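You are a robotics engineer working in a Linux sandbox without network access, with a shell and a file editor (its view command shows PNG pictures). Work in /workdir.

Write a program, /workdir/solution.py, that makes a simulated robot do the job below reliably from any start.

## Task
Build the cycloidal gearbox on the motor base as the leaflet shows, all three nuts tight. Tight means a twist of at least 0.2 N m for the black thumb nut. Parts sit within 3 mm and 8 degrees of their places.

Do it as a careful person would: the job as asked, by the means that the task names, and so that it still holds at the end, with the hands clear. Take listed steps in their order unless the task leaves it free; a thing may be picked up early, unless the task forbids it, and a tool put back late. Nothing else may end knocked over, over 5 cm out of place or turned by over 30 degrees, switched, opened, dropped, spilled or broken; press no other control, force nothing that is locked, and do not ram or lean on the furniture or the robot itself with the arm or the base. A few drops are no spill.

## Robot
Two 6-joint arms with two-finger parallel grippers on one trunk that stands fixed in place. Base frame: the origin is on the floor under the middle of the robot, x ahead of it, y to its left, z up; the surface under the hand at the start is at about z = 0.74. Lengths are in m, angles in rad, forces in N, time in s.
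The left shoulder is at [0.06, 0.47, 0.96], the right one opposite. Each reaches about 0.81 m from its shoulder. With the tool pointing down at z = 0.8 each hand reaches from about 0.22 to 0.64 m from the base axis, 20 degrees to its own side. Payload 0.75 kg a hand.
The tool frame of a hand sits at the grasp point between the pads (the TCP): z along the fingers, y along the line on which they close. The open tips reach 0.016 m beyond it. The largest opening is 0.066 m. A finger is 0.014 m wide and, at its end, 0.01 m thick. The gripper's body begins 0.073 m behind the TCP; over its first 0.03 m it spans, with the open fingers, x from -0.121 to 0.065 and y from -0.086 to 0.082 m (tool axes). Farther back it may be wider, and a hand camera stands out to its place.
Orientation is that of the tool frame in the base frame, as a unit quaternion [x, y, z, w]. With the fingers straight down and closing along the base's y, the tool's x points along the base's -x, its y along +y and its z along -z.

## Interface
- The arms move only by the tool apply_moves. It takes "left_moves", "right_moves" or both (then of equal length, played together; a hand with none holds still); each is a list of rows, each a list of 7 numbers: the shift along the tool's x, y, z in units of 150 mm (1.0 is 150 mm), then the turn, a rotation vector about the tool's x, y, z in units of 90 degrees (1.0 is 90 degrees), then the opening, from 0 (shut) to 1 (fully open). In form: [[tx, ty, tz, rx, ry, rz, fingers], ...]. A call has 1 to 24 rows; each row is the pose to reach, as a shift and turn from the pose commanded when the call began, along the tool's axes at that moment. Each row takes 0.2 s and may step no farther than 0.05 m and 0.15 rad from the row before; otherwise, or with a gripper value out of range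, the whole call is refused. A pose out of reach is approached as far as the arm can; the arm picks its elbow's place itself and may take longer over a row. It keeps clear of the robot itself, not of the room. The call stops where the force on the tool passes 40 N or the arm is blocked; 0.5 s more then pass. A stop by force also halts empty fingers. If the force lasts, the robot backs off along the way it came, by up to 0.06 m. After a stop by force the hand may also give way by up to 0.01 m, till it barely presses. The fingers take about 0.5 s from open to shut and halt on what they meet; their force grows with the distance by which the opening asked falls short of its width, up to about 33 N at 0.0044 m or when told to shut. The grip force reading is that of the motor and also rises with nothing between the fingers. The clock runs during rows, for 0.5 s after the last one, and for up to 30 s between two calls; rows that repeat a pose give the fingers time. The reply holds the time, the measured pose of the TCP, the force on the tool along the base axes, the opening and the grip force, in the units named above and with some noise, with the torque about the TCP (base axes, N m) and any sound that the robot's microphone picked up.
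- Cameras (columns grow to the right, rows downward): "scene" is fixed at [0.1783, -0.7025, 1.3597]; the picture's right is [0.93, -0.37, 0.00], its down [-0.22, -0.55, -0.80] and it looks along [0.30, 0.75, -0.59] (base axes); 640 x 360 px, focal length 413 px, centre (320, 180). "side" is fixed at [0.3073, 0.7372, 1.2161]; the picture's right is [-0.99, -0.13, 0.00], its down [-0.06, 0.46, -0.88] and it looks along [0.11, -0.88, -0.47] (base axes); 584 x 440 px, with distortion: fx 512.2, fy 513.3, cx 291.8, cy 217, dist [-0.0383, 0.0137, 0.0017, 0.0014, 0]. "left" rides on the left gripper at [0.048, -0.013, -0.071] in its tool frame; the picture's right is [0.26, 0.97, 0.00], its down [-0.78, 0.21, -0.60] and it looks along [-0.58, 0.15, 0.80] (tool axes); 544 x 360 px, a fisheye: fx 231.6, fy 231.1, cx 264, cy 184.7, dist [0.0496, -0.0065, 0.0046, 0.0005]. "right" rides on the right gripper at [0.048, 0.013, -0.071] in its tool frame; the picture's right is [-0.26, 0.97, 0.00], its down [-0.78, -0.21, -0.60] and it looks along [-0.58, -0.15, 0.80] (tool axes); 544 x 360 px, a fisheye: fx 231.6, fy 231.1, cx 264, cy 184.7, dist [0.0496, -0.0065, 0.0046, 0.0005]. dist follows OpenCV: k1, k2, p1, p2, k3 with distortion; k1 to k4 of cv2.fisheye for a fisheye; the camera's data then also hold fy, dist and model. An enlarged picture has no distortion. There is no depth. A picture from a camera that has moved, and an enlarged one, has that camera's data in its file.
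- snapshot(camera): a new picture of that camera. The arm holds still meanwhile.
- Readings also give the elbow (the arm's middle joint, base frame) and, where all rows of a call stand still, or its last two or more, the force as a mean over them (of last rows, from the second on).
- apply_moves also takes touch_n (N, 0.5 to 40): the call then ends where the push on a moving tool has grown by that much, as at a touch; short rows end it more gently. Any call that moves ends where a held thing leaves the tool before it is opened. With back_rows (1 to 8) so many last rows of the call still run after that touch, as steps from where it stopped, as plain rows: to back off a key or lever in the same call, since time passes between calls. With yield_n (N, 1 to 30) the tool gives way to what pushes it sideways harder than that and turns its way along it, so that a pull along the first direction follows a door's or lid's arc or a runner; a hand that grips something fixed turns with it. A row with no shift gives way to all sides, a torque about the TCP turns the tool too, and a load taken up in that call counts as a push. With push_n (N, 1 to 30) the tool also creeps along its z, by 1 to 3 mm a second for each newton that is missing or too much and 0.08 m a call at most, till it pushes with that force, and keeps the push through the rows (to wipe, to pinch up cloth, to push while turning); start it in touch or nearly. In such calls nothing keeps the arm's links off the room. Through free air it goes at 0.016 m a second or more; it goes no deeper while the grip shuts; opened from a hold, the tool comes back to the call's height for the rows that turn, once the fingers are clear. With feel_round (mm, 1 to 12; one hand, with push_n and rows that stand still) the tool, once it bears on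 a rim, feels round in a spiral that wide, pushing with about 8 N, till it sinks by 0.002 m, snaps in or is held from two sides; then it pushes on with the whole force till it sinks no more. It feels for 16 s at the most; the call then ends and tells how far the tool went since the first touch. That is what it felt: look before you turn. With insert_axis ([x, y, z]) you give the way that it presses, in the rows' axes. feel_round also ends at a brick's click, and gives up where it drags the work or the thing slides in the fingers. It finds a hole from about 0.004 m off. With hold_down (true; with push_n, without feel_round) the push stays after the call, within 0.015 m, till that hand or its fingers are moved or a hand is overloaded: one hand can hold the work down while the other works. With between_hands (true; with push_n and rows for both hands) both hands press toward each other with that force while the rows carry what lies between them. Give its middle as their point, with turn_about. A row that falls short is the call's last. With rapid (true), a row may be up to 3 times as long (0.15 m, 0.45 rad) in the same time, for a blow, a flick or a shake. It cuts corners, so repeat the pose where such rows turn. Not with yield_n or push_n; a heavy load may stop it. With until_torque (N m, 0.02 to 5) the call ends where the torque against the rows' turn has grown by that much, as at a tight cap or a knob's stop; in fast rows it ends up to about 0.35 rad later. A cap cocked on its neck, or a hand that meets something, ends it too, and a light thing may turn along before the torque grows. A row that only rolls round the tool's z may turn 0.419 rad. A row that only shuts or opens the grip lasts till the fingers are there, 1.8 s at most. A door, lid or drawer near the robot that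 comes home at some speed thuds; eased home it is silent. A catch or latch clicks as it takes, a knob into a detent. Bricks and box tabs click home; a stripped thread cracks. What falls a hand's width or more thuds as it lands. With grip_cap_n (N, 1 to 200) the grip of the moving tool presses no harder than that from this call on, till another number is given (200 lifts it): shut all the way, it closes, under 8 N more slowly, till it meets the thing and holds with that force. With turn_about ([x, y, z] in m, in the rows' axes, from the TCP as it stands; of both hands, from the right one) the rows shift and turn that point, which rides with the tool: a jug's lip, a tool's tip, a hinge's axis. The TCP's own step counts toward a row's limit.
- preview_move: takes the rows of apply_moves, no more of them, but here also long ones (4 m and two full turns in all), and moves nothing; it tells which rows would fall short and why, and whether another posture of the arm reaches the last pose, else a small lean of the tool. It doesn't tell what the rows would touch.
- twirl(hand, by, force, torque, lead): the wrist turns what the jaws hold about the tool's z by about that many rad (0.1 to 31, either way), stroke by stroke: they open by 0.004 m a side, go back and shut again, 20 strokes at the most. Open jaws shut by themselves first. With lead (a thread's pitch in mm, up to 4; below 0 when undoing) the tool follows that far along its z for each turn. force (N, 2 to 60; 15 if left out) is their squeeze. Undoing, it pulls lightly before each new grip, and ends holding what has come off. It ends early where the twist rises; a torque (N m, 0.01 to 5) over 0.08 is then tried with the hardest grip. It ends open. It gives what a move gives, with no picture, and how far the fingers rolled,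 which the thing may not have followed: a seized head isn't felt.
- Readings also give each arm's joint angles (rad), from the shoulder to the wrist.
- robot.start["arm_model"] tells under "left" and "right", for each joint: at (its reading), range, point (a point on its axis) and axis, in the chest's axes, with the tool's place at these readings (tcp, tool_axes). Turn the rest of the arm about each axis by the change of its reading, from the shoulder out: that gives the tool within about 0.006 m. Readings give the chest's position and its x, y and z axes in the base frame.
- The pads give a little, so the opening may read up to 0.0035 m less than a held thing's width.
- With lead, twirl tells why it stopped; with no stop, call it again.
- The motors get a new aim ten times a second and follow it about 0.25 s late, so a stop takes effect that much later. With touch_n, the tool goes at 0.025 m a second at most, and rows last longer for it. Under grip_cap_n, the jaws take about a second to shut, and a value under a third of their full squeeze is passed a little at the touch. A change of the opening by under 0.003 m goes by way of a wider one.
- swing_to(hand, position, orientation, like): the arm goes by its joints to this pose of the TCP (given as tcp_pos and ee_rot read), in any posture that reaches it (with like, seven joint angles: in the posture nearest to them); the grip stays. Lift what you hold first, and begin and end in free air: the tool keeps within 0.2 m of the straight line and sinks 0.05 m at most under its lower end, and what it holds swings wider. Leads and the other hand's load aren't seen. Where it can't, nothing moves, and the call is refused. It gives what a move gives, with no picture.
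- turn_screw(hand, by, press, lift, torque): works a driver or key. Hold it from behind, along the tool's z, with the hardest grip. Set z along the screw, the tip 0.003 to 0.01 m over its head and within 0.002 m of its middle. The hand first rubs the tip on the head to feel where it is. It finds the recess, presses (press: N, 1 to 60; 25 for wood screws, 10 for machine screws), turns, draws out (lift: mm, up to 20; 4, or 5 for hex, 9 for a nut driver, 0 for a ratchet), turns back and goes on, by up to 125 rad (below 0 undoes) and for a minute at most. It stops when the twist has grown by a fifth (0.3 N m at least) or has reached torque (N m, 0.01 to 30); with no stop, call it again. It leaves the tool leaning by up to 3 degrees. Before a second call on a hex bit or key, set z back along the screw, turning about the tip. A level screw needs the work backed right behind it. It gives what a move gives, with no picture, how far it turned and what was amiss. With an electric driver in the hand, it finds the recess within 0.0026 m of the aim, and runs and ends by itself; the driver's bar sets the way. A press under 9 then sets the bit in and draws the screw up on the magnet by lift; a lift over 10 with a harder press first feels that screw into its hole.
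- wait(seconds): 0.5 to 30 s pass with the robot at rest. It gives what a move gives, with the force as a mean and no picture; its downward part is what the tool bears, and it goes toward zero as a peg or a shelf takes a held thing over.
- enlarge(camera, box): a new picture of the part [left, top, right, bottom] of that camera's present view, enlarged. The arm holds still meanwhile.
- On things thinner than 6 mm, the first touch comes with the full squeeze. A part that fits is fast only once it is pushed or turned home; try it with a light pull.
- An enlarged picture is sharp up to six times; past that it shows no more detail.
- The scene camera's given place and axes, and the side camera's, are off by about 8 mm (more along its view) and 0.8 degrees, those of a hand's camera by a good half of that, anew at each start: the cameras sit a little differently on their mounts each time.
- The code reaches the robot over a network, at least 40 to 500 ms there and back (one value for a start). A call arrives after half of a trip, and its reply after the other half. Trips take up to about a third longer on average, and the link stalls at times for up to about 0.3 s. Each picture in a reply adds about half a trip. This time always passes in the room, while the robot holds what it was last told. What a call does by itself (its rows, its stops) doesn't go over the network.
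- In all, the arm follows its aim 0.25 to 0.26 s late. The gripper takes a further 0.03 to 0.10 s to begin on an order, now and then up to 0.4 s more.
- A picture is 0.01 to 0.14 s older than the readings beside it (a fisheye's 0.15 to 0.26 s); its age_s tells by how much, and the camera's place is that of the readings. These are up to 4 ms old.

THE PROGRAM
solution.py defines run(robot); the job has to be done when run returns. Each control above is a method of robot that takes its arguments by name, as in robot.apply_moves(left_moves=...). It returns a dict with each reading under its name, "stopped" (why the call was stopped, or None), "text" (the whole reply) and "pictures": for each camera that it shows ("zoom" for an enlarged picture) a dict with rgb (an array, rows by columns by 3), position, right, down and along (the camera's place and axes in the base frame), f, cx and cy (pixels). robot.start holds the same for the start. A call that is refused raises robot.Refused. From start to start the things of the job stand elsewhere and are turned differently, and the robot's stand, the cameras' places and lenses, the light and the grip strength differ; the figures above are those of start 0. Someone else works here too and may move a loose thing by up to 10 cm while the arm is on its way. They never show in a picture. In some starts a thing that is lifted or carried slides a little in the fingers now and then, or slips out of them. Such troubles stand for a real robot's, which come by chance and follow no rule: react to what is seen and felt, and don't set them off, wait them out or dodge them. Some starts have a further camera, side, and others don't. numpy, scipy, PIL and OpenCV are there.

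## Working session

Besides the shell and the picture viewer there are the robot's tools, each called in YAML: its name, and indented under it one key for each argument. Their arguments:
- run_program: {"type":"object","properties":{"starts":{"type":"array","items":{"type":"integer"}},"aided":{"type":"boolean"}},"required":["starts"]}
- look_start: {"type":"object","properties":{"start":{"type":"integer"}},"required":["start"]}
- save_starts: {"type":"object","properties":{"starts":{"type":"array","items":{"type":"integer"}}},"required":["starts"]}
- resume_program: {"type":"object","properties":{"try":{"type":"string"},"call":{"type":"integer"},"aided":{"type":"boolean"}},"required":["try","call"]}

Start 0 reads:
t: 0.0
left_tcp_pos: [0.3632, 0.208, 1.0463]
left_ee_rot: [0.001, 1.0, 0.004, -0.004]
left_contact_force: [-0.2, -0.8, 0.9]
left_ft_torque: [0.05, 0.04, -0.03]
left_width: 0.0663
left_gripper_force: 0.1
left_joint angles: [0.712, 0.148, 0.0, 1.429, 0.0, 1.576, 0.71]
left_elbow: [0.1392, 0.402, 1.2452]
right_tcp_pos: [0.2794, -0.0771, 1.0581]
right_ee_rot: [-0.001, 1.0, -0.006, -0.003]
right_contact_force: [0.6, 0.4, 0.9]
right_ft_torque: [0.01, 0.0, 0.03]
right_width: 0.0662
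right_gripper_force: 0.0
right_joint angles: [1.063, 0.335, 0.0, 1.122, 0.0, 1.698, 1.059]
right_elbow: [0.1341, -0.3355, 1.2231]
chest position: [-0.0001, 0.0, 0.9599]
chest axes: [[1.0, -0.0004, 0.0], [0.0004, 1.0, 0.0], [0.0, 0.0, 1.0]]
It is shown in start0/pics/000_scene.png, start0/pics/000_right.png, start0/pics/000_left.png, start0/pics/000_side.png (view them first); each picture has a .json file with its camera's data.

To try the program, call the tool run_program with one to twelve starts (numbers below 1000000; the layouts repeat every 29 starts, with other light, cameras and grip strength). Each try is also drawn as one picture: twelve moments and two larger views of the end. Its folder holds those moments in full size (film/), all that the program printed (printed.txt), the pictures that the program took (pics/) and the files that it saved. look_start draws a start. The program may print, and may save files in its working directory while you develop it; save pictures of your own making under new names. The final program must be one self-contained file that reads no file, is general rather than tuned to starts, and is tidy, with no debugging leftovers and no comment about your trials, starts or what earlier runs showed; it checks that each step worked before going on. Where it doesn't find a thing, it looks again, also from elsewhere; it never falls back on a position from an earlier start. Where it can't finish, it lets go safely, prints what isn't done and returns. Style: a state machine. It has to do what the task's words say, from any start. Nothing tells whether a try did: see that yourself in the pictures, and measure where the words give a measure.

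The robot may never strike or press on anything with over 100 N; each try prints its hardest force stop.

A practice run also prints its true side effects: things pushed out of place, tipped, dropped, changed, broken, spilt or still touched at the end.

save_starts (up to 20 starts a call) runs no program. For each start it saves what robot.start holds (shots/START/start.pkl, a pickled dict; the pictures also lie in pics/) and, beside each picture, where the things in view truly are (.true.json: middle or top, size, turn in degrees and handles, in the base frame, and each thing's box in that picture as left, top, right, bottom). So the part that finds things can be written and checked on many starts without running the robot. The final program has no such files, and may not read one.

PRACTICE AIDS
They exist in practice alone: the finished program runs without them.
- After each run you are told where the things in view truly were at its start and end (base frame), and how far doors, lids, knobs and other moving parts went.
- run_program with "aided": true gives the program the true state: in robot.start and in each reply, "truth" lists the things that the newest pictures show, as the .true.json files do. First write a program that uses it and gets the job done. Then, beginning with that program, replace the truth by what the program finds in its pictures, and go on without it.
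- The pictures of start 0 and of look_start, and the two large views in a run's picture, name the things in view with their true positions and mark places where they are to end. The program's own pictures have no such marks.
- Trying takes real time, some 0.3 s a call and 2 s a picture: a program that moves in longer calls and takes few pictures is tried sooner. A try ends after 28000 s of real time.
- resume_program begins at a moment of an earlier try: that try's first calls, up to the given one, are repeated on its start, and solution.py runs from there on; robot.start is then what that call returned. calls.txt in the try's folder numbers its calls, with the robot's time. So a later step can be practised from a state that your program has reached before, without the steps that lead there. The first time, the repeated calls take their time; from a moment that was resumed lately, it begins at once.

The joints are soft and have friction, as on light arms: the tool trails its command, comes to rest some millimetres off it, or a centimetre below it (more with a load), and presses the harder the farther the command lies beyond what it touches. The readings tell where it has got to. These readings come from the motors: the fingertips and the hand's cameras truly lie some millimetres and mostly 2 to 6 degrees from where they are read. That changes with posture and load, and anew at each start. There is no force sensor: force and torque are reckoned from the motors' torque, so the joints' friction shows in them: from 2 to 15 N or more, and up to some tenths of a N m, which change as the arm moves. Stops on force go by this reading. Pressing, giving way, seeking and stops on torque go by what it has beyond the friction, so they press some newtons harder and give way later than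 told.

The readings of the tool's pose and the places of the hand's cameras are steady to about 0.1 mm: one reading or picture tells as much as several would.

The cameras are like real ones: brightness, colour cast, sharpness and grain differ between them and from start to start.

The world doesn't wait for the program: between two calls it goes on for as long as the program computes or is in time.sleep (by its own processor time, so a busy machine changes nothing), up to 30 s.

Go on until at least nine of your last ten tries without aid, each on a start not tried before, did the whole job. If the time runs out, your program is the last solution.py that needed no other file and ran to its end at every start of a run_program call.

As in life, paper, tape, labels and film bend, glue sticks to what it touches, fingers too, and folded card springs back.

```bash
cd /workdir; ls -laR . | head -60; nproc; free -g; python3 -c "import cv2, scipy, numpy; print(cv2.__version__, scipy.__version__, numpy.__version__)"; python3 --version
```

```text
.:
total 16
drwxr-xr-x  4 agent agent 4096 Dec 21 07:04 .
drwxr-xr-x 22 root  root  4096 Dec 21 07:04 ..
drwxr-xr-x  2 agent agent 4096 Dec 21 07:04 pics
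drwxr-xr-x  3 agent agent 4096 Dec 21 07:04 start0

./pics:
total 8
drwxr-xr-x 2 agent agent 4096 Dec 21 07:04 .
drwxr-xr-x 4 agent agent 4096 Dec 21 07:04 ..

./start0:
total 12
drwxr-xr-x 3 agent agent 4096 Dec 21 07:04 .
drwxr-xr-x 4 agent agent 4096 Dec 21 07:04 ..
drwxr-xr-x 2 agent agent 4096 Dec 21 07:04 pics

./start0/pics:
total 1244
drwxr-xr-x 2 agent agent   4096 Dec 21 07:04 .
drwxr-xr-x 3 agent agent   4096 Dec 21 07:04 ..
-rw-r--r-- 1 agent agent    273 Jan  1  1970 000_left.json
-rw-r--r-- 1 agent agent 280434 Jan  1  1970 000_left.png
-rw-r--r-- 1 agent agent    276 Jan  1  1970 000_right.json
-rw-r--r-- 1 agent agent 262159 Jan  1  1970 000_right.png
-rw-r--r-- 1 agent agent    198 Jan  1  1970 000_scene.json
-rw-r--r-- 1 agent agent 354763 Jan  1  1970 000_scene.png
-rw-r--r-- 1 agent agent    276 Jan  1  1970 000_side.json
-rw-r--r-- 1 agent agent 342675 Jan  1  1970 000_side.png
2
               total        used        free      shared  buff/cache   available
Mem:               3           0           3           0           0           3
Swap:              0           0           0
4.12.0 1.16.1 2.3.5
Python 3.13.15
```

View /workdir/start0/pics/000_scene.png

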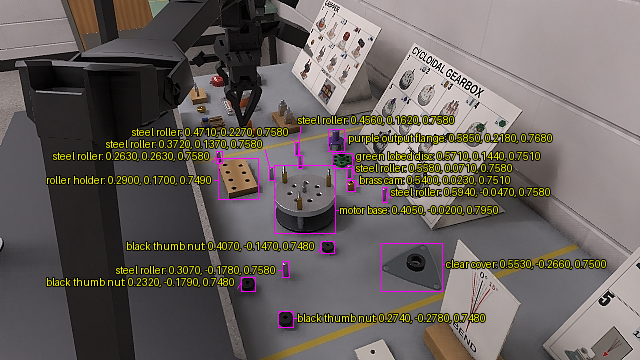

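View /workdir/start0/pics/000_right.png

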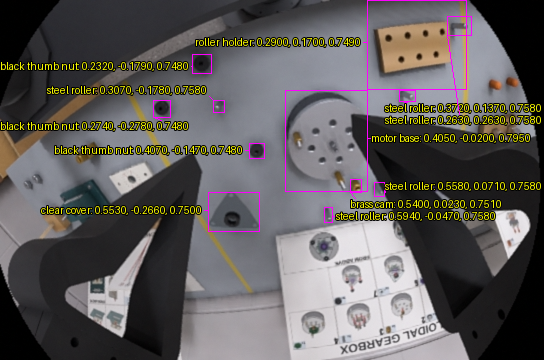

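View /workdir/start0/pics/000_left.png

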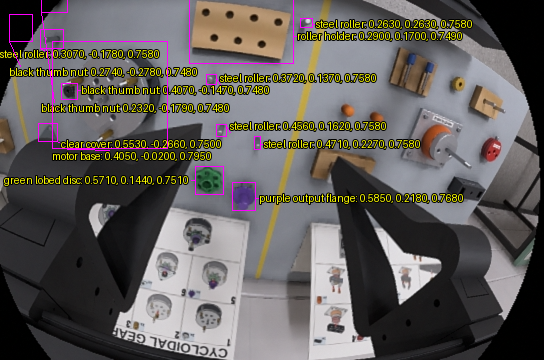

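View /workdir/start0/pics/000_side.png

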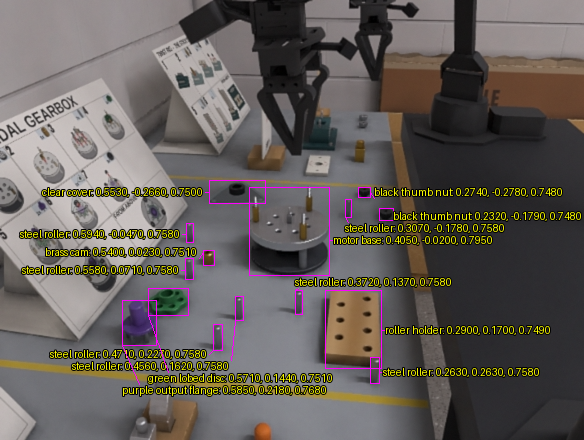

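```bash
cd /workdir; cat start0/pics/*.json; cat > solution.py <<'EOF'
import numpy as np, pickle
def run(robot):
    s=robot.start
    print({k:(v if k!='pictures' else {c:{a:b for a,b in p.items() if a!='rgb'} for c,p in v.items()}) for k,v in s.items()})
    for cam,box in [('scene',[370,30,540,230]),('side',[0,70,200,340]),('right',[270,210,440,360]),('scene',[265,155,345,240]),('side',[240,180,340,280]),('side',[110,240,230,355]),('scene',[320,120,400,210]),('scene',[370,235,450,300]),('scene',[230,230,350,335])]:
        r=robot.enlarge(camera=cam,box=box)
        print(r['text'])
        print({c:{a:(b if a!='rgb' else b.shape) for a,b in p.items()} for c,p in r['pictures'].items()})
EOF
```

```text
{"position": [0.3154, 0.1946, 1.1173], "right": [-0.2539, 0.9672, 0.0089], "down": [0.7801, 0.1993, 0.593], "along": [0.5718, 0.1575, -0.8052], "f": 231.6, "cx": 264.0, "cy": 184.7, "fy": 231.1, "dist": [0.0496, -0.0065, 0.0046, 0.0005], "model": "fisheye", "age_s": 0.187}{"position": [0.2327, -0.0636, 1.1287], "right": [0.2553, 0.9668, -0.0143], "down": [0.7786, -0.1968, 0.5959], "along": [0.5732, -0.1633, -0.803], "f": 231.6, "cx": 264.0, "cy": 184.7, "fy": 231.1, "dist": [0.0496, -0.0065, 0.0046, 0.0005], "model": "fisheye", "age_s": 0.251}{"position": [0.1783, -0.7025, 1.3597], "right": [0.9294, -0.369, 0.0], "down": [-0.2195, -0.5529, -0.8038], "along": [0.2966, 0.7471, -0.5949], "f": 412.8, "cx": 320.0, "cy": 180.0, "age_s": 0.112}{"position": [0.3073, 0.7372, 1.2161], "right": [-0.9921, -0.1252, 0.0], "down": [-0.0584, 0.4626, -0.8847], "along": [0.1108, -0.8777, -0.4662], "f": 512.2, "cx": 291.8, "cy": 217.0, "fy": 513.3, "dist": [-0.0383, 0.0137, 0.0017, 0.0014, 0], "model": "radial", "age_s": 0.13}
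```

run_program:
  starts: [0]
  aided: true

```text
start 0: the program ran to its end; ended at 1 s after 9 calls; force stops 0; side effects: none; picture: runs/001_start0/film.png
truly, at the start (base frame, m): brass cam middle [0.54, 0.023, 0.751], turned -177.0 degrees; steel roller middle [0.558, 0.071, 0.758], turned 154.0 degrees; steel roller middle [0.594, -0.047, 0.758], turned -143.0 degrees; steel roller middle [0.372, 0.137, 0.758], turned 85.0 degrees; steel roller middle [0.263, 0.263, 0.758], turned 33.0 degrees; steel roller middle [0.471, 0.227, 0.758], turned -117.0 degrees; steel roller middle [0.456, 0.162, 0.758], turned 78.0 degrees; steel roller middle [0.307, -0.178, 0.758], turned 161.0 degrees; green lobed disc middle [0.571, 0.144, 0.751], turned 97.0 degrees; purple output flange middle [0.585, 0.218, 0.768], turned 169.0 degrees; clear cover middle [0.553, -0.266, 0.75], turned -169.0 degrees; black thumb nut middle [0.274, -0.278, 0.748], turned -58.0 degrees; black thumb nut middle [0.232, -0.179, 0.748], turned 15.0 degrees; black thumb nut middle [0.407, -0.147, 0.748], turned 166.0 degrees; roller holder middle [0.29, 0.17, 0.749], turned -90.0 degrees; motor base middle [0.405, -0.02, 0.795], turned -90.0 degrees
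truly, at the end (base frame, m): brass cam middle [0.54, 0.023, 0.751], turned -177.0 degrees; steel roller middle [0.558, 0.071, 0.758], turned 154.0 degrees; steel roller middle [0.594, -0.047, 0.758], turned -143.0 degrees; steel roller middle [0.372, 0.137, 0.758], turned 85.0 degrees; steel roller middle [0.263, 0.263, 0.758], turned 33.0 degrees; steel roller middle [0.471, 0.227, 0.758], turned -117.0 degrees; steel roller middle [0.456, 0.162, 0.758], turned 78.0 degrees; steel roller middle [0.307, -0.178, 0.758], turned 161.0 degrees; green lobed disc middle [0.571, 0.144, 0.751], turned 97.0 degrees; purple output flange middle [0.585, 0.218, 0.768], turned 169.0 degrees; clear cover middle [0.553, -0.266, 0.75], turned -169.0 degrees; black thumb nut middle [0.274, -0.278, 0.748], turned -58.0 degrees; black thumb nut middle [0.232, -0.179, 0.748], turned 15.0 degrees; black thumb nut middle [0.407, -0.147, 0.748], turned 166.0 degrees; roller holder middle [0.29, 0.17, 0.749], turned -90.0 degrees; motor base middle [0.405, -0.02, 0.795], turned -90.0 degrees
 an f, cx and cy of its own
{'zoom': {'position': array([0.3073, 0.7372, 1.2161]), 'right': array([-0.9921, -0.1252,  0.    ]), 'down': array([-0.0584,  0.4626, -0.8847]), 'along': array([ 0.1108, -0.8777, -0.4662]), 'f': 829.0, 'cx': 482.7, 'cy': 241.8, 'age_s': 0.128, 'rgb': (443, 584, 3)}}
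2.08 times; it has an f, cx and cy of its own
{'zoom': {'position': array([ 0.2329, -0.0634,  1.1284]), 'right': array([ 0.2546,  0.967 , -0.0119]), 'down': array([ 0.7782, -0.1976,  0.5961]), 'along': array([ 0.574 , -0.1611, -0.8029]), 'f': 480.7, 'cx': -12.7, 'cy': -32.3, 'age_s': 0.222, 'rgb': (544, 544, 3)}}
4.23 times; it has an f, cx and cy of its own
{'zoom': {'position': array([ 0.1783, -0.7025,  1.3597]), 'right': array([ 0.9294, -0.369 ,  0.    ]), 'down': array([-0.2195, -0.5529, -0.8038]), 'along': array([ 0.2966,  0.7471, -0.5949]), 'f': 1748.2, 'cx': 383.5, 'cy': 105.9, 'age_s': 0.114, 'rgb': (360, 640, 3)}}
4.44 times; it has an f, cx and cy of its own
{'zoom': {'position': array([0.3073, 0.7372, 1.2161]), 'right': array([-0.9921, -0.1252,  0.    ]), 'down': array([-0.0584,  0.4626, -0.8847]), 'along': array([ 0.1108, -0.8777, -0.4662]), 'f': 2271.9, 'cx': 300.1, 'cy': 163.9, 'age_s': 0.13, 'rgb': (443, 584, 3)}}
3.83 times; it has an f, cx and cy of its own
{'zoom': {'position': array([0.3073, 0.7372, 1.2161]), 'right': array([-0.9921, -0.1252,  0.    ]), 'down': array([-0.0584,  0.4626, -0.8847]), 'along': array([ 0.1108, -0.8777, -0.4662]), 'f': 1962.5, 'cx': 761.6, 'cy': -88.0, 'age_s': 0.114, 'rgb': (443, 584, 3)}}
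4.00 times; it has an f, cx and cy of its own
{'zoom': {'position': array([ 0.1783, -0.7025,  1.3597]), 'right': array([ 0.9294, -0.369 ,  0.    ]), 'down': array([-0.2195, -0.5529, -0.8038]), 'along': array([ 0.2966,  0.7471, -0.5949]), 'f': 1651.1, 'cx': 160.0, 'cy': 240.0, 'age_s': 0.112, 'rgb': (360, 640, 3)}}
5.54 times; it has an f, cx and cy of its own
{'zoom': {'position': array([ 0.1783, -0.7025,  1.3597]), 'right': array([ 0.9294, -0.369 ,  0.    ]), 'down': array([-0.2195, -0.5529, -0.8038]), 'along': array([ 0.2966,  0.7471, -0.5949]), 'f': 2286.1, 'cx': -178.5, 'cy': -304.6, 'age_s': 0.099, 'rgb': (360, 640, 3)}}
3.43 times; it has an f, cx and cy of its own
{'zoom': {'position': array([ 0.1783, -0.7025,  1.3597]), 'right': array([ 0.9294, -0.369 ,  0.    ]), 'down': array([-0.2195, -0.5529, -0.8038]), 'along': array([ 0.2966,  0.7471, -0.5949]), 'f': 1415.2, 'cx': 422.9, 'cy': -171.4, 'age_s': 0.13, 'rgb': (360, 640, 3)}}
```

save_starts:
  starts: [0,1,2,3,4,5,6,7,8,9,10,11,12,13,14,15,16,17,18,19]

```text
shots/0: start.pkl, pics/000_scene.true.json, pics/000_right.true.json, pics/000_left.true.json, pics/000_side.true.json
shots/1: start.pkl, pics/000_scene.true.json, pics/000_right.true.json, pics/000_left.true.json, pics/000_side.true.json
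shots/2: start.pkl, pics/000_scene.true.json, pics/000_right.true.json, pics/000_left.true.json, pics/000_side.true.json
shots/3: start.pkl, pics/000_scene.true.json, pics/000_right.true.json, pics/000_left.true.json, pics/000_side.true.json
shots/4: start.pkl, pics/000_scene.true.json, pics/000_right.true.json, pics/000_left.true.json, pics/000_side.true.json
shots/5: start.pkl, pics/000_scene.true.json, pics/000_right.true.json, pics/000_left.true.json, pics/000_side.true.json
shots/6: start.pkl, pics/000_scene.true.json, pics/000_right.true.json, pics/000_left.true.json, pics/000_side.true.json
shots/7: start.pkl, pics/000_scene.true.json, pics/000_right.true.json, pics/000_left.true.json, pics/000_side.true.json
shots/8: start.pkl, pics/000_scene.true.json, pics/000_right.true.json, pics/000_left.true.json, pics/000_side.true.json
shots/9: start.pkl, pics/000_scene.true.json, pics/000_right.true.json, pics/000_left.true.json, pics/000_side.true.json
shots/10: start.pkl, pics/000_scene.true.json, pics/000_right.true.json, pics/000_left.true.json, pics/000_side.true.json
shots/11: start.pkl, pics/000_scene.true.json, pics/000_right.true.json, pics/000_left.true.json, pics/000_side.true.json
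shots/12: start.pkl, pics/000_scene.true.json, pics/000_right.true.json, pics/000_left.true.json, pics/000_side.true.json
shots/13: start.pkl, pics/000_scene.true.json, pics/000_right.true.json, pics/000_left.true.json, pics/000_side.true.json
shots/14: start.pkl, pics/000_scene.true.json, pics/000_right.true.json, pics/000_left.true.json, pics/000_side.true.json
shots/15: start.pkl, pics/000_scene.true.json, pics/000_right.true.json, pics/000_left.true.json, pics/000_side.true.json
shots/16: start.pkl, pics/000_scene.true.json, pics/000_right.true.json, pics/000_left.true.json, pics/000_side.true.json
shots/17: start.pkl, pics/000_scene.true.json, pics/000_right.true.json, pics/000_left.true.json, pics/000_side.true.json
shots/18: start.pkl, pics/000_scene.true.json, pics/000_right.true.json, pics/000_left.true.json, pics/000_side.true.json
shots/19: start.pkl, pics/000_scene.true.json, pics/000_right.true.json, pics/000_left.true.json, pics/000_side.true.json
```

```bash
cd /workdir; ls -R runs/001_start0; cut -c1-3000 runs/001_start0/printed.txt | head -20; cat runs/001_start0/calls.txt; cat shots/0/pics/000_scene.true.json; ls shots/*/pics | grep -c side.png
```

```text
runs/001_start0:
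calls.txt
film
film.png
pics
printed.txt
solution.py

runs/001_start0/film:
00_0s.png
01_0s.png
02_0s.png
03_0s.png
04_0s.png
05_0s.png
06_1s.png
07_1s.png
08_1s.png
09_1s.png
10_1s.png
11_1s.png

runs/001_start0/pics:
000_left.json
000_left.png
000_right.json
000_right.png
000_scene.json
000_scene.png
000_side.json
000_side.png
001_zoom.json
001_zoom.png
002_zoom.json
002_zoom.png
003_zoom.json
003_zoom.png
004_zoom.json
004_zoom.png
005_zoom.json
005_zoom.png
006_zoom.json
006_zoom.png
007_zoom.json
007_zoom.png
008_zoom.json
008_zoom.png
009_zoom.json
009_zoom.png
{'stopped': None, 'text': 't: 0.0\nleft_tcp_pos: [0.3632, 0.208, 1.0463]\nleft_ee_rot: [0.001, 1.0, 0.004, -0.004]\nleft_contact_force: [-0.2, -0.8, 0.9]\nleft_ft_torque: [0.05, 0.04, -0.03]\nleft_width: 0.0663\nleft_gripper_force: 0.1\nleft_joint angles: [0.712, 0.148, 0.0, 1.429, 0.0, 1.576, 0.71]\nleft_elbow: [0.1392, 0.402, 1.2452]\nright_tcp_pos: [0.2794, -0.0771, 1.0581]\nright_ee_rot: [-0.001, 1.0, -0.006, -0.003]\nright_contact_force: [0.6, 0.4, 0.9]\nright_ft_torque: [0.01, 0.0, 0.03]\nright_width: 0.0662\nright_gripper_force: 0.0\nright_joint angles: [1.063, 0.335, 0.0, 1.122, 0.0, 1.698, 1.059]\nright_elbow: [0.1341, -0.3355, 1.2231]\nchest position: [-0.0001, 0.0, 0.9599]\nchest axes: [[1.0, -0.0004, 0.0], [0.0004, 1.0, 0.0], [0.0, 0.0, 1.0]]', 't': 0.0, 'left_tcp_pos': [0.3632, 0.208, 1.0463], 'left_ee_rot': [0.001, 1.0, 0.004, -0.004], 'left_contact_force': [-0.2, -0.8, 0.9], 'left_ft_torque': [0.05, 0.04, -0.03], 'left_width': 0.0663, 'left_gripper_force': 0.1, 'left_joint angles': [0.712, 0.148, 0.0, 1.429, 0.0, 1.576, 0.71], 'left_elbow': [0.1392, 0.402, 1.2452], 'right_tcp_pos': [0.2794, -0.0771, 1.0581], 'right_ee_rot': [-0.001, 1.0, -0.006, -0.003], 'right_contact_force': [0.6, 0.4, 0.9],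 'right_ft_torque': [0.01, 0.0, 0.03], 'right_width': 0.0662, 'right_gripper_force': 0.0, 'right_joint angles': [1.063, 0.335, 0.0, 1.122, 0.0, 1.698, 1.059], 'right_elbow': [0.1341, -0.3355, 1.2231], 'chest position': [-0.0001, 0.0, 0.9599], 'chest axes': [[1.0, -0.0004, 0.0], [0.0004, 1.0, 0.0], [0.0, 0.0, 1.0]], 'truth': [{'name': 'brass cam', 'centre': [0.54, 0.023, 0.751], 'size': [0.018, 0.018, 0.022], 'yaw': -177.0, 'tilt': 0, 'foot_top_z': [0.74, 0.762]}, {'name': 'steel roller', 'centre': [0.558, 0.071, 0.758], 'size': [0.01, 0.01, 0.037], 'yaw': 154.0, 'tilt': 0, 'foot_top_z': [0.74, 0.777]}, {'name': 'steel roller', 'centre': [0.594, -0.047, 0.758], 'size': [0.01, 0.01, 0.037], 'yaw': -143.0, 'tilt': 0, 'foot_top_z': [0.74, 0.777]}, {'name': 'steel roller', 'centre': [0.372, 0.137, 0.758], 'size': [0.01, 0.01, 0.037], 'yaw': 85.0, 'tilt': 0, 'foot_top_z': [0.74, 0.777]}, {'name': 'steel roller', 'centre': [0.263, 0.263, 0.758], 'size': [0.01, 0.01, 0.037], 'yaw': 33.0, 'tilt': 0, 'foot_top_z': [0.74, 0.777]}, {'name': 'steel roller', 'centre': [0.471, 0.227, 0.758], 'size': [0.01, 0.01, 0.037], 'yaw': -117.0, 'tilt': 0, 'foot_top_z': [0.74, 0.777]}, {'name': 'steel roller', 'centre': [0.456, 0.162, 0.758], 'size': [0.01, 0.01, 0.037], 'yaw': 78.0, 'tilt': 0, 'foot_top_z': [0.74, 0.777]}, {'name': 'steel roller', 'centre': [0.307, -0.178, 0.758], 'size': [0.01, 0.01, 0.037], 'yaw': 161.0, 'tilt': 0, 'foot_top_z': [0.74, 0.777]}, {'name': 'green lobed disc', 'centre': [0.571, 0.144, 0.751], 'size': [0.054, 0.059, 0.022], 'yaw': 97.0, 'tilt': 0, 'foot_top_z': [0.74, 0.762]}, {'name': 'purple output flange', 'centre': [0.585, 0.218, 0.768], 'size': [0.046, 0.046, 0.056], 'yaw': 169.0, 'tilt': 0, 'foot_top_z': [0.74, 0.796]}, {'name': 'c
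1.80 times; it has an f, cx and cy of its own
{'zoom': {'position': array([ 0.1783, -0.7025,  1.3597]), 'right': array([ 0.9294, -0.369 ,  0.    ]), 'down': array([-0.2195, -0.5529, -0.8038]), 'along': array([ 0.2966,  0.7471, -0.5949]), 'f': 743.0, 'cx': 77.0, 'cy': 270.0, 'age_s': 0.102, 'rgb': (360, 640, 3)}}
1.62 times; it has an f, cx and cy of its own
{'zoom': {'position': array([0.3073, 0.7372, 1.2161]), 'right': array([-0.9921, -0.1252,  0.    ]), 'down': array([-0.0584,  0.4626, -0.8847]), 'along': array([ 0.1108, -0.8777, -0.4662]), 'f': 829.0, 'cx': 482.7, 'cy': 241.8, 'age_s': 0.128, 'rgb': (443, 584, 3)}}
2.08 times; it has an f, cx and cy of its own
{'zoom': {'position': array([ 0.2329, -0.0634,  1.1284]), 'right': array([ 0.2546,  0.967 , -0.0119]), 'down': array([ 0.7782, -0.1976,  0.5961]), 'along': array([ 0.574 , -0.1611, -0.8029]), 'f': 480.7, 'cx': -12.7, 'cy': -32.3, 'age_s': 0.222, 'rgb': (544, 544, 3)}}
4.23 times; it has an f, cx and cy of its own
{'zoom': {'position': array([ 0.1783, -0.7025,  1.3597]), 'right': array([ 0.9294, -0.369 ,  0.    ]), 'down': array([-0.2195, -0.5529, -0.8038]), 'along': array([ 0.2966,  0.7471, -0.5949]), 'f': 1748.2, 'cx': 383.5, 'cy': 105.9, 'age_s': 0.114, 'rgb': (360, 640, 3)}}
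4.44 times; it has an f, cx and cy of its own
{'zoom': {'position': array([0.3073, 0.7372, 1.2161]), 'right': array([-0.9921, -0.1252,  0.    ]), 'down': array([-0.0584,  0.4626, -0.8847]), 'along': array([ 0.1108, -0.8777, -0.4662]), 'f': 2271.9, 'cx': 300.1, 'cy': 163.9, 'age_s': 0.13, 'rgb': (443, 584, 3)}}
3.83 times; it has an f, cx and cy of its own
{'zoom': {'position': array([0.3073, 0.7372, 1.2161]), 'right': array([-0.9921, -0.1252,  0.    ]), 'down': array([-0.0584,  0.4626, -0.8847]), 'along': array([ 0.1108, -0.8777, -0.4662]), 'f': 1962.5, 'cx': 761.6, 'cy': -88.0, 'age_s': 0.114, 'rgb': (443, 584, 3)}}
4.00 times; it has an f, cx and cy of its own
{'zoom': {'position': array([ 0.1783, -0.7025,  1.3597]), 'right': array([ 0.9294, -0.369 ,  0.    ]), 'down': array([-0.2195, -0.5529, -0.8038]), 'along': array([ 0.2966,  0.7471, -0.5949]), 'f': 1651.1, 'cx': 160.0, 'cy': 240.0, 'age_s': 0.112, 'rgb': (360, 640, 3)}}
5.54 times; it has an f, cx and cy of its own
{'zoom': {'position': array([ 0.1783, -0.7025,  1.3597]), 'right': array([ 0.9294, -0.369 ,  0.    ]), 'down': array([-0.2195, -0.5529, -0.8038]), 'along': array([ 0.2966,  0.7471, -0.5949]), 'f': 2286.1, 'cx': -178.5, 'cy': -304.6, 'age_s': 0.099, 'rgb': (360, 640, 3)}}
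3.43 times; it has an f, cx and cy of its own
{'zoom': {'position': array([ 0.1783, -0.7025,  1.3597]), 'right': array([ 0.9294, -0.369 ,  0.    ]), 'down': array([-0.2195, -0.5529, -0.8038]), 'along': array([ 0.2966,  0.7471, -0.5949]), 'f': 1415.2, 'cx': 422.9, 'cy': -171.4, 'age_s': 0.13, 'rgb': (360, 640, 3)}}
1 0.1 s enlarge
2 0.2 s enlarge
3 0.4 s enlarge
4 0.5 s enlarge
5 0.6 s enlarge
6 0.8 s enlarge
7 0.9 s enlarge
8 1.1 s enlarge
9 1.2 s enlarge
{"time_s": 0.0, "things": [{"name": "brass cam", "centre": [0.54, 0.023, 0.751], "size": [0.018, 0.018, 0.022], "yaw": -177.0, "tilt": 0, "foot_top_z": [0.74, 0.762], "box": [347, 180, 355, 191]}, {"name": "steel roller", "centre": [0.558, 0.071, 0.758], "size": [0.01, 0.01, 0.037], "yaw": 154.0, "tilt": 0, "foot_top_z": [0.74, 0.777], "box": [347, 165, 352, 178]}, {"name": "steel roller", "centre": [0.594, -0.047, 0.758], "size": [0.01, 0.01, 0.037], "yaw": -143.0, "tilt": 0, "foot_top_z": [0.74, 0.777], "box": [382, 187, 387, 202]}, {"name": "steel roller", "centre": [0.372, 0.137, 0.758], "size": [0.01, 0.01, 0.037], "yaw": 85.0, "tilt": 0, "foot_top_z": [0.74, 0.777], "box": [269, 167, 274, 180]}, {"name": "steel roller", "centre": [0.263, 0.263, 0.758], "size": [0.01, 0.01, 0.037], "yaw": 33.0, "tilt": 0, "foot_top_z": [0.74, 0.777], "box": [216, 151, 222, 163]}, {"name": "steel roller", "centre": [0.471, 0.227, 0.758], "size": [0.01, 0.01, 0.037], "yaw": -117.0, "tilt": 0, "foot_top_z": [0.74, 0.777], "box": [295, 142, 299, 155]}, {"name": "steel roller", "centre": [0.456, 0.162, 0.758], "size": [0.01, 0.01, 0.037], "yaw": 78.0, "tilt": 0, "foot_top_z": [0.74, 0.777], "box": [298, 155, 302, 168]}, {"name": "steel roller", "centre": [0.307, -0.178, 0.758], "size": [0.01, 0.01, 0.037], "yaw": 161.0, "tilt": 0, "foot_top_z":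 [0.74, 0.777], "box": [282, 261, 289, 277]}, {"name": "green lobed disc", "centre": [0.571, 0.144, 0.751], "size": [0.054, 0.059, 0.022], "yaw": 97.0, "tilt": 0, "foot_top_z": [0.74, 0.762], "box": [332, 153, 352, 168]}, {"name": "purple output flange", "centre": [0.585, 0.218, 0.768], "size": [0.046, 0.046, 0.056], "yaw": 169.0, "tilt": 0, "foot_top_z": [0.74, 0.796], "box": [328, 129, 344, 151]}, {"name": "clear cover", "centre": [0.553, -0.266, 0.75], "size": [0.12, 0.11, 0.02], "yaw": -169.0, "tilt": 0, "foot_top_z": [0.74, 0.76], "box": [381, 243, 442, 291]}, {"name": "black thumb nut", "centre": [0.274, -0.278, 0.748], "size": [0.026, 0.026, 0.017], "yaw": -58.0, "tilt": 0, "foot_top_z": [0.74, 0.757], "box": [278, 311, 293, 327]}, {"name": "black thumb nut", "centre": [0.232, -0.179, 0.748], "size": [0.026, 0.026, 0.017], "yaw": 15.0, "tilt": 0, "foot_top_z": [0.74, 0.757], "box": [241, 277, 255, 291]}, {"name": "black thumb nut", "centre": [0.407, -0.147, 0.748], "size": [0.026, 0.026, 0.017], "yaw": 166.0, "tilt": 0, "foot_top_z": [0.74, 0.757], "box": [321, 241, 334, 253]}, {"name": "roller holder", "centre": [0.29, 0.17, 0.749], "size": [0.14, 0.072, 0.018], "yaw": -90.0, "tilt": 0, "foot_top_z": [0.74, 0.758], "box": [218, 158, 258, 199]}, {"name": "motor base", "centre": [0.405, -0.02, 0.795], "size": [0.136, 0.136, 0.111], "yaw": -90.0, "tilt": 0, "foot_top_z": [0.74, 0.851], "box": [274, 165, 335, 233]}]}20
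```

View /workdir/runs/001_start0/film.png

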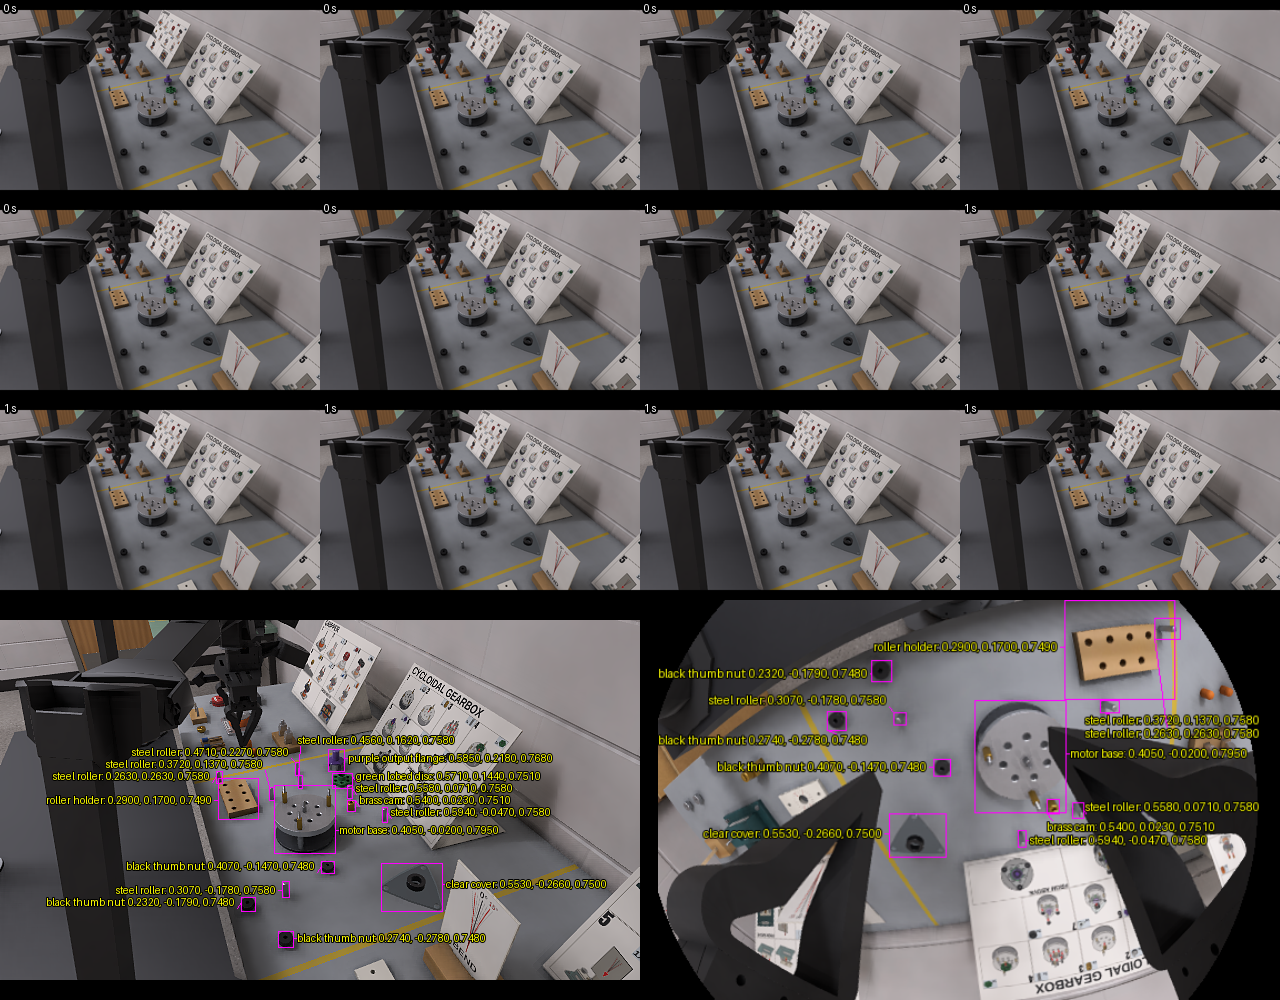

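View /workdir/runs/001_start0/pics/003_zoom.png

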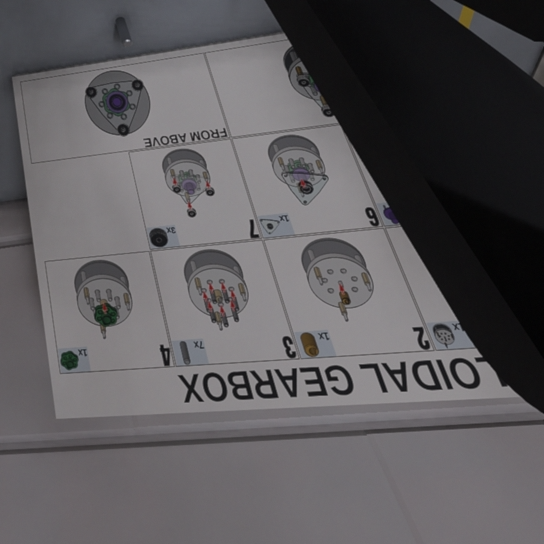

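View /workdir/runs/001_start0/pics/005_zoom.png

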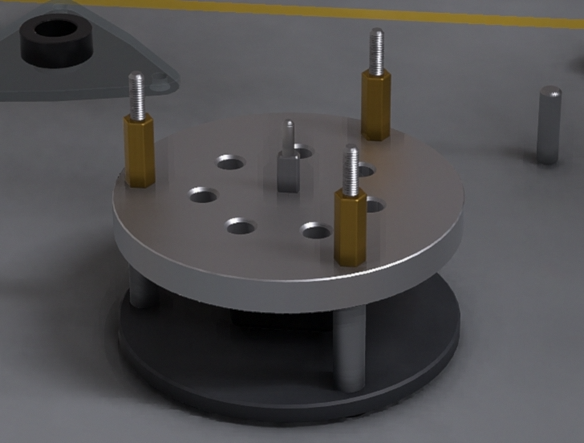

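View /workdir/runs/001_start0/pics/006_zoom.png

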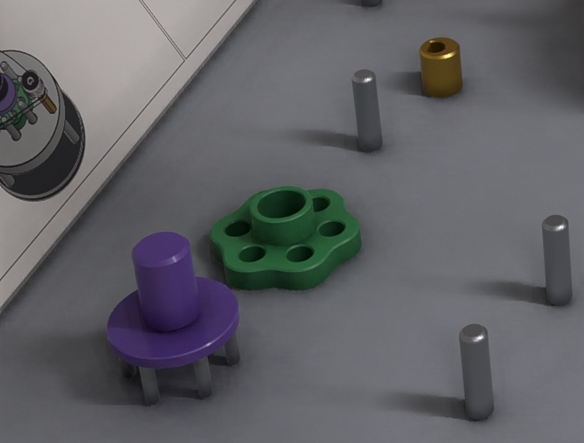

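```bash
cd /workdir; python3 -c "
import pickle,json
s=pickle.load(open('shots/0/start.pkl','rb'))
print(s.keys()); print(json.dumps(s['arm_model']))
for i in range(20):
    s=pickle.load(open(f'shots/{i}/start.pkl','rb'))
    print(i, list(s['pictures']), s['left_tcp_pos'], s['right_tcp_pos'], s['chest position'], s['chest axes'][0], s['pictures']['scene']['position'], s['pictures']['scene']['f'],s['pictures']['left']['f'],s['pictures']['left']['rgb'].shape)
"
```

```text
dict_keys(['stopped', 'text', 't', 'left_tcp_pos', 'left_ee_rot', 'left_contact_force', 'left_ft_torque', 'left_width', 'left_gripper_force', 'left_joint angles', 'left_elbow', 'right_tcp_pos', 'right_ee_rot', 'right_contact_force', 'right_ft_torque', 'right_width', 'right_gripper_force', 'right_joint angles', 'right_elbow', 'chest position', 'chest axes', 'pictures', 'arm_model'])
{"left": {"at": [0.71279, 0.14765, 0.0, 1.42942, -0.0007, 1.57656, 0.7107], "range": [[-3.05433, 3.05433], [-1.81514, 1.22173], [0.0, 0.0], [0.03491, 3.10669], [-3.05433, 3.05433], [-1.8326, 2.19911], [-3.05433, 3.05433]], "point": [[0.06, 0.47, -0.048], [0.06, 0.47, 0.0], [0.06, 0.47, 0.0], [0.1379, 0.4026, 0.288], [0.2892, 0.2718, 0.2867], [0.3649, 0.2064, 0.2861], [0.364, 0.2073, 0.1814]], "axis": [[0.0, 0.0, -1.0], [0.6539, 0.7565, 0.0], [0.0, 0.0, 0.0], [0.6539, 0.7565, 0.0], [-0.7565, 0.6539, 0.0062], [0.6539, 0.7565, 0.0007], [0.0086, -0.0084, 0.9999]], "slides": [false, false, false, false, false, false, false], "tcp": [0.3633, 0.2081, 0.0864], "tool_axes": [[-1.0, 0.0013, 0.0079], [0.0013, 1.0, 0.0084], [-0.0078, 0.0084, -0.9999]]}, "right": {"at": [1.06203, 0.33563, 0.0, 1.12155, -0.00052, 1.69908, 1.05976], "range": [[-3.05433, 3.05433], [-1.81514, 1.22173], [0.0, 0.0], [0.03491, 3.10669], [-3.05433, 3.05433], [-1.8326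, 2.19911], [-3.05433, 3.05433]], "point": [[0.06, -0.47, -0.0481], [0.06, -0.47, 0.0], [0.06, -0.47, 0.0], [0.1355, -0.3346, 0.2636], [0.2323, -0.1611, 0.2863], [0.2807, -0.0743, 0.2977], [0.28, -0.0756, 0.1929]], "axis": [[0.0, 0.0, 1.0], [-0.8734, 0.4871, 0.0], [0.0, 0.0, 0.0], [-0.8734, 0.4871, 0.0], [0.4839, 0.8677, 0.1134], [-0.8733, 0.4871, -0.0006], [-0.0066, -0.013, -0.9999]], "slides": [false, false, false, false, false, false, false], "tcp": [0.2794, -0.0769, 0.0979], "tool_axes": [[-1.0, -0.0014, 0.0058], [-0.0015, 0.9999, -0.013], [-0.0058, -0.013, -0.9999]]}}
0 ['scene', 'right', 'left', 'side'] [0.3632, 0.208, 1.0463] [0.2794, -0.0771, 1.0581] [-0.0001, 0.0, 0.9599] [1.0, -0.0004, 0.0] [ 0.1783 -0.7025  1.3597] 412.8 231.6 (360, 544, 3)
1 ['scene', 'right', 'left', 'side'] [0.344, 0.0819, 0.9818] [0.3697, -0.2832, 1.0291] [-0.0, -0.0001, 0.9601] [1.0, -0.0004, 0.0] [ 0.7569 -0.5228  1.5582] 375.1 231.6 (360, 544, 3)
2 ['scene', 'right', 'left', 'side'] [0.3878, 0.1571, 0.9824] [0.324, -0.1442, 1.0331] [0.0002, -0.0002, 0.9599] [1.0, -0.0004, 0.0] [ 0.7616 -0.2781  1.6446] 384.0 231.6 (360, 544, 3)
3 ['scene', 'right', 'left', 'side'] [0.3435, 0.0861, 1.0299] [0.3162, -0.1602, 1.0921] [0.0, -0.0, 0.9602] [1.0, -0.0004, 0.0] [0.244  0.7237 1.3981] 494.5 231.6 (360, 544, 3)
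4 ['scene', 'right', 'left', 'side'] [0.4285, 0.276, 1.0117] [0.3463, -0.0733, 0.9818] [-0.0, -0.0001, 0.96] [1.0, -0.0004, 0.0] [0.2016 0.7595 1.4208] 466.6 231.6 (360, 544, 3)
5 ['scene', 'right', 'left', 'side'] [0.2764, 0.0869, 1.0529] [0.3163, -0.1598, 1.0404] [-0.0001, 0.0001, 0.9599] [1.0, -0.0004, 0.0] [0.3106 0.5859 1.4982] 456.5 231.6 (360, 544, 3)
6 ['scene', 'right', 'left', 'side'] [0.4361, 0.2903, 1.0262] [0.28, -0.0777, 1.0692] [-0.0, 0.0001, 0.9601] [1.0, -0.0004, 0.0] [ 0.2249 -0.6232  1.4119] 399.2 231.6 (360, 544, 3)
7 ['scene', 'right', 'left', 'side'] [0.2945, 0.1978, 1.1104] [0.3479, -0.0645, 0.981] [-0.0002, 0.0, 0.96] [1.0, 0.0, 0.0] [0.1099 0.9879 1.5733] 494.5 231.6 (360, 544, 3)
8 ['scene', 'right', 'left', 'side'] [0.3251, 0.1403, 1.0471] [0.2708, -0.1032, 1.0923] [-0.0, 0.0001, 0.9599] [1.0, 0.0, 0.0] [ 0.198  -0.7443  1.4285] 450.0 231.6 (360, 544, 3)
9 ['scene', 'right', 'left', 'side'] [0.3414, 0.0947, 1.0351] [0.3133, -0.1651, 1.0995] [-0.0001, -0.0001, 0.96] [1.0, -0.0004, 0.0] [ 0.1855 -0.6616  1.5134] 434.6 231.6 (360, 544, 3)
10 ['scene', 'right', 'left', 'side'] [0.3293, 0.1308, 1.0333] [0.2642, -0.1195, 1.0778] [-0.0, 0.0, 0.96] [1.0, 0.0, 0.0] [ 0.8254 -0.292   1.6135] 382.8 231.6 (360, 544, 3)
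11 ['scene', 'right', 'left', 'side'] [0.3833, 0.1671, 0.983] [0.3154, -0.1612, 1.1038] [0.0001, -0.0, 0.9601] [1.0, -0.0004, 0.0] [ 0.1206 -0.6272  1.349 ] 479.1 231.6 (360, 544, 3)
12 ['scene', 'right', 'left', 'side'] [0.3003, 0.1886, 1.1033] [0.283, -0.062, 1.0499] [-0.0002, -0.0001, 0.96] [1.0, -0.0004, 0.0] [0.1565 0.7088 1.4246] 398.2 231.6 (360, 544, 3)
13 ['scene', 'right', 'left', 'side'] [0.3517, 0.0386, 1.0236] [0.4283, -0.3016, 1.0137] [0.0002, -0.0001, 0.9599] [1.0, -0.0004, 0.0] [ 0.0692 -0.763   1.3304] 486.3 231.6 (360, 544, 3)
14 ['scene', 'right', 'left', 'side'] [0.4246, 0.3195, 1.0668] [0.3497, -0.0499, 0.9811] [0.0001, 0.0001, 0.96] [1.0, 0.0, 0.0] [0.269  0.8383 1.3387] 477.0 231.6 (360, 544, 3)
15 ['scene', 'right', 'left', 'side'] [0.3487, 0.2317, 1.0761] [0.3456, -0.077, 1.0411] [0.0001, 0.0001, 0.9598] [1.0, 0.0, 0.0] [0.0895 0.75   1.4251] 494.5 231.6 (360, 544, 3)
16 ['scene', 'right', 'left', 'side'] [0.3309, 0.1271, 1.0545] [0.3895, -0.152, 0.9821] [0.0, 0.0001, 0.9602] [1.0, -0.0004, 0.0] [0.6795 0.5405 1.5071] 429.7 231.6 (360, 544, 3)
17 ['scene', 'right', 'left', 'side'] [0.3283, 0.1343, 1.0444] [0.4205, -0.2857, 1.0169] [-0.0002, -0.0001, 0.96] [1.0, -0.0004, 0.0] [0.5201 0.6609 1.3727] 443.8 231.6 (360, 544, 3)
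18 ['scene', 'right', 'left', 'side'] [0.3407, 0.0952, 1.0345] [0.3444, -0.2385, 1.0546] [-0.0, -0.0001, 0.96] [1.0, -0.0004, 0.0] [ 0.6725 -0.9211  1.698 ] 494.5 231.6 (360, 544, 3)
19 ['scene', 'right', 'left', 'side'] [0.3531, 0.2243, 1.0253] [0.2732, -0.0978, 1.0693] [-0.0, 0.0, 0.9602] [1.0, -0.0004, 0.0] [ 0.3508 -0.7245  1.5115] 462.2 231.6 (360, 544, 3)
```

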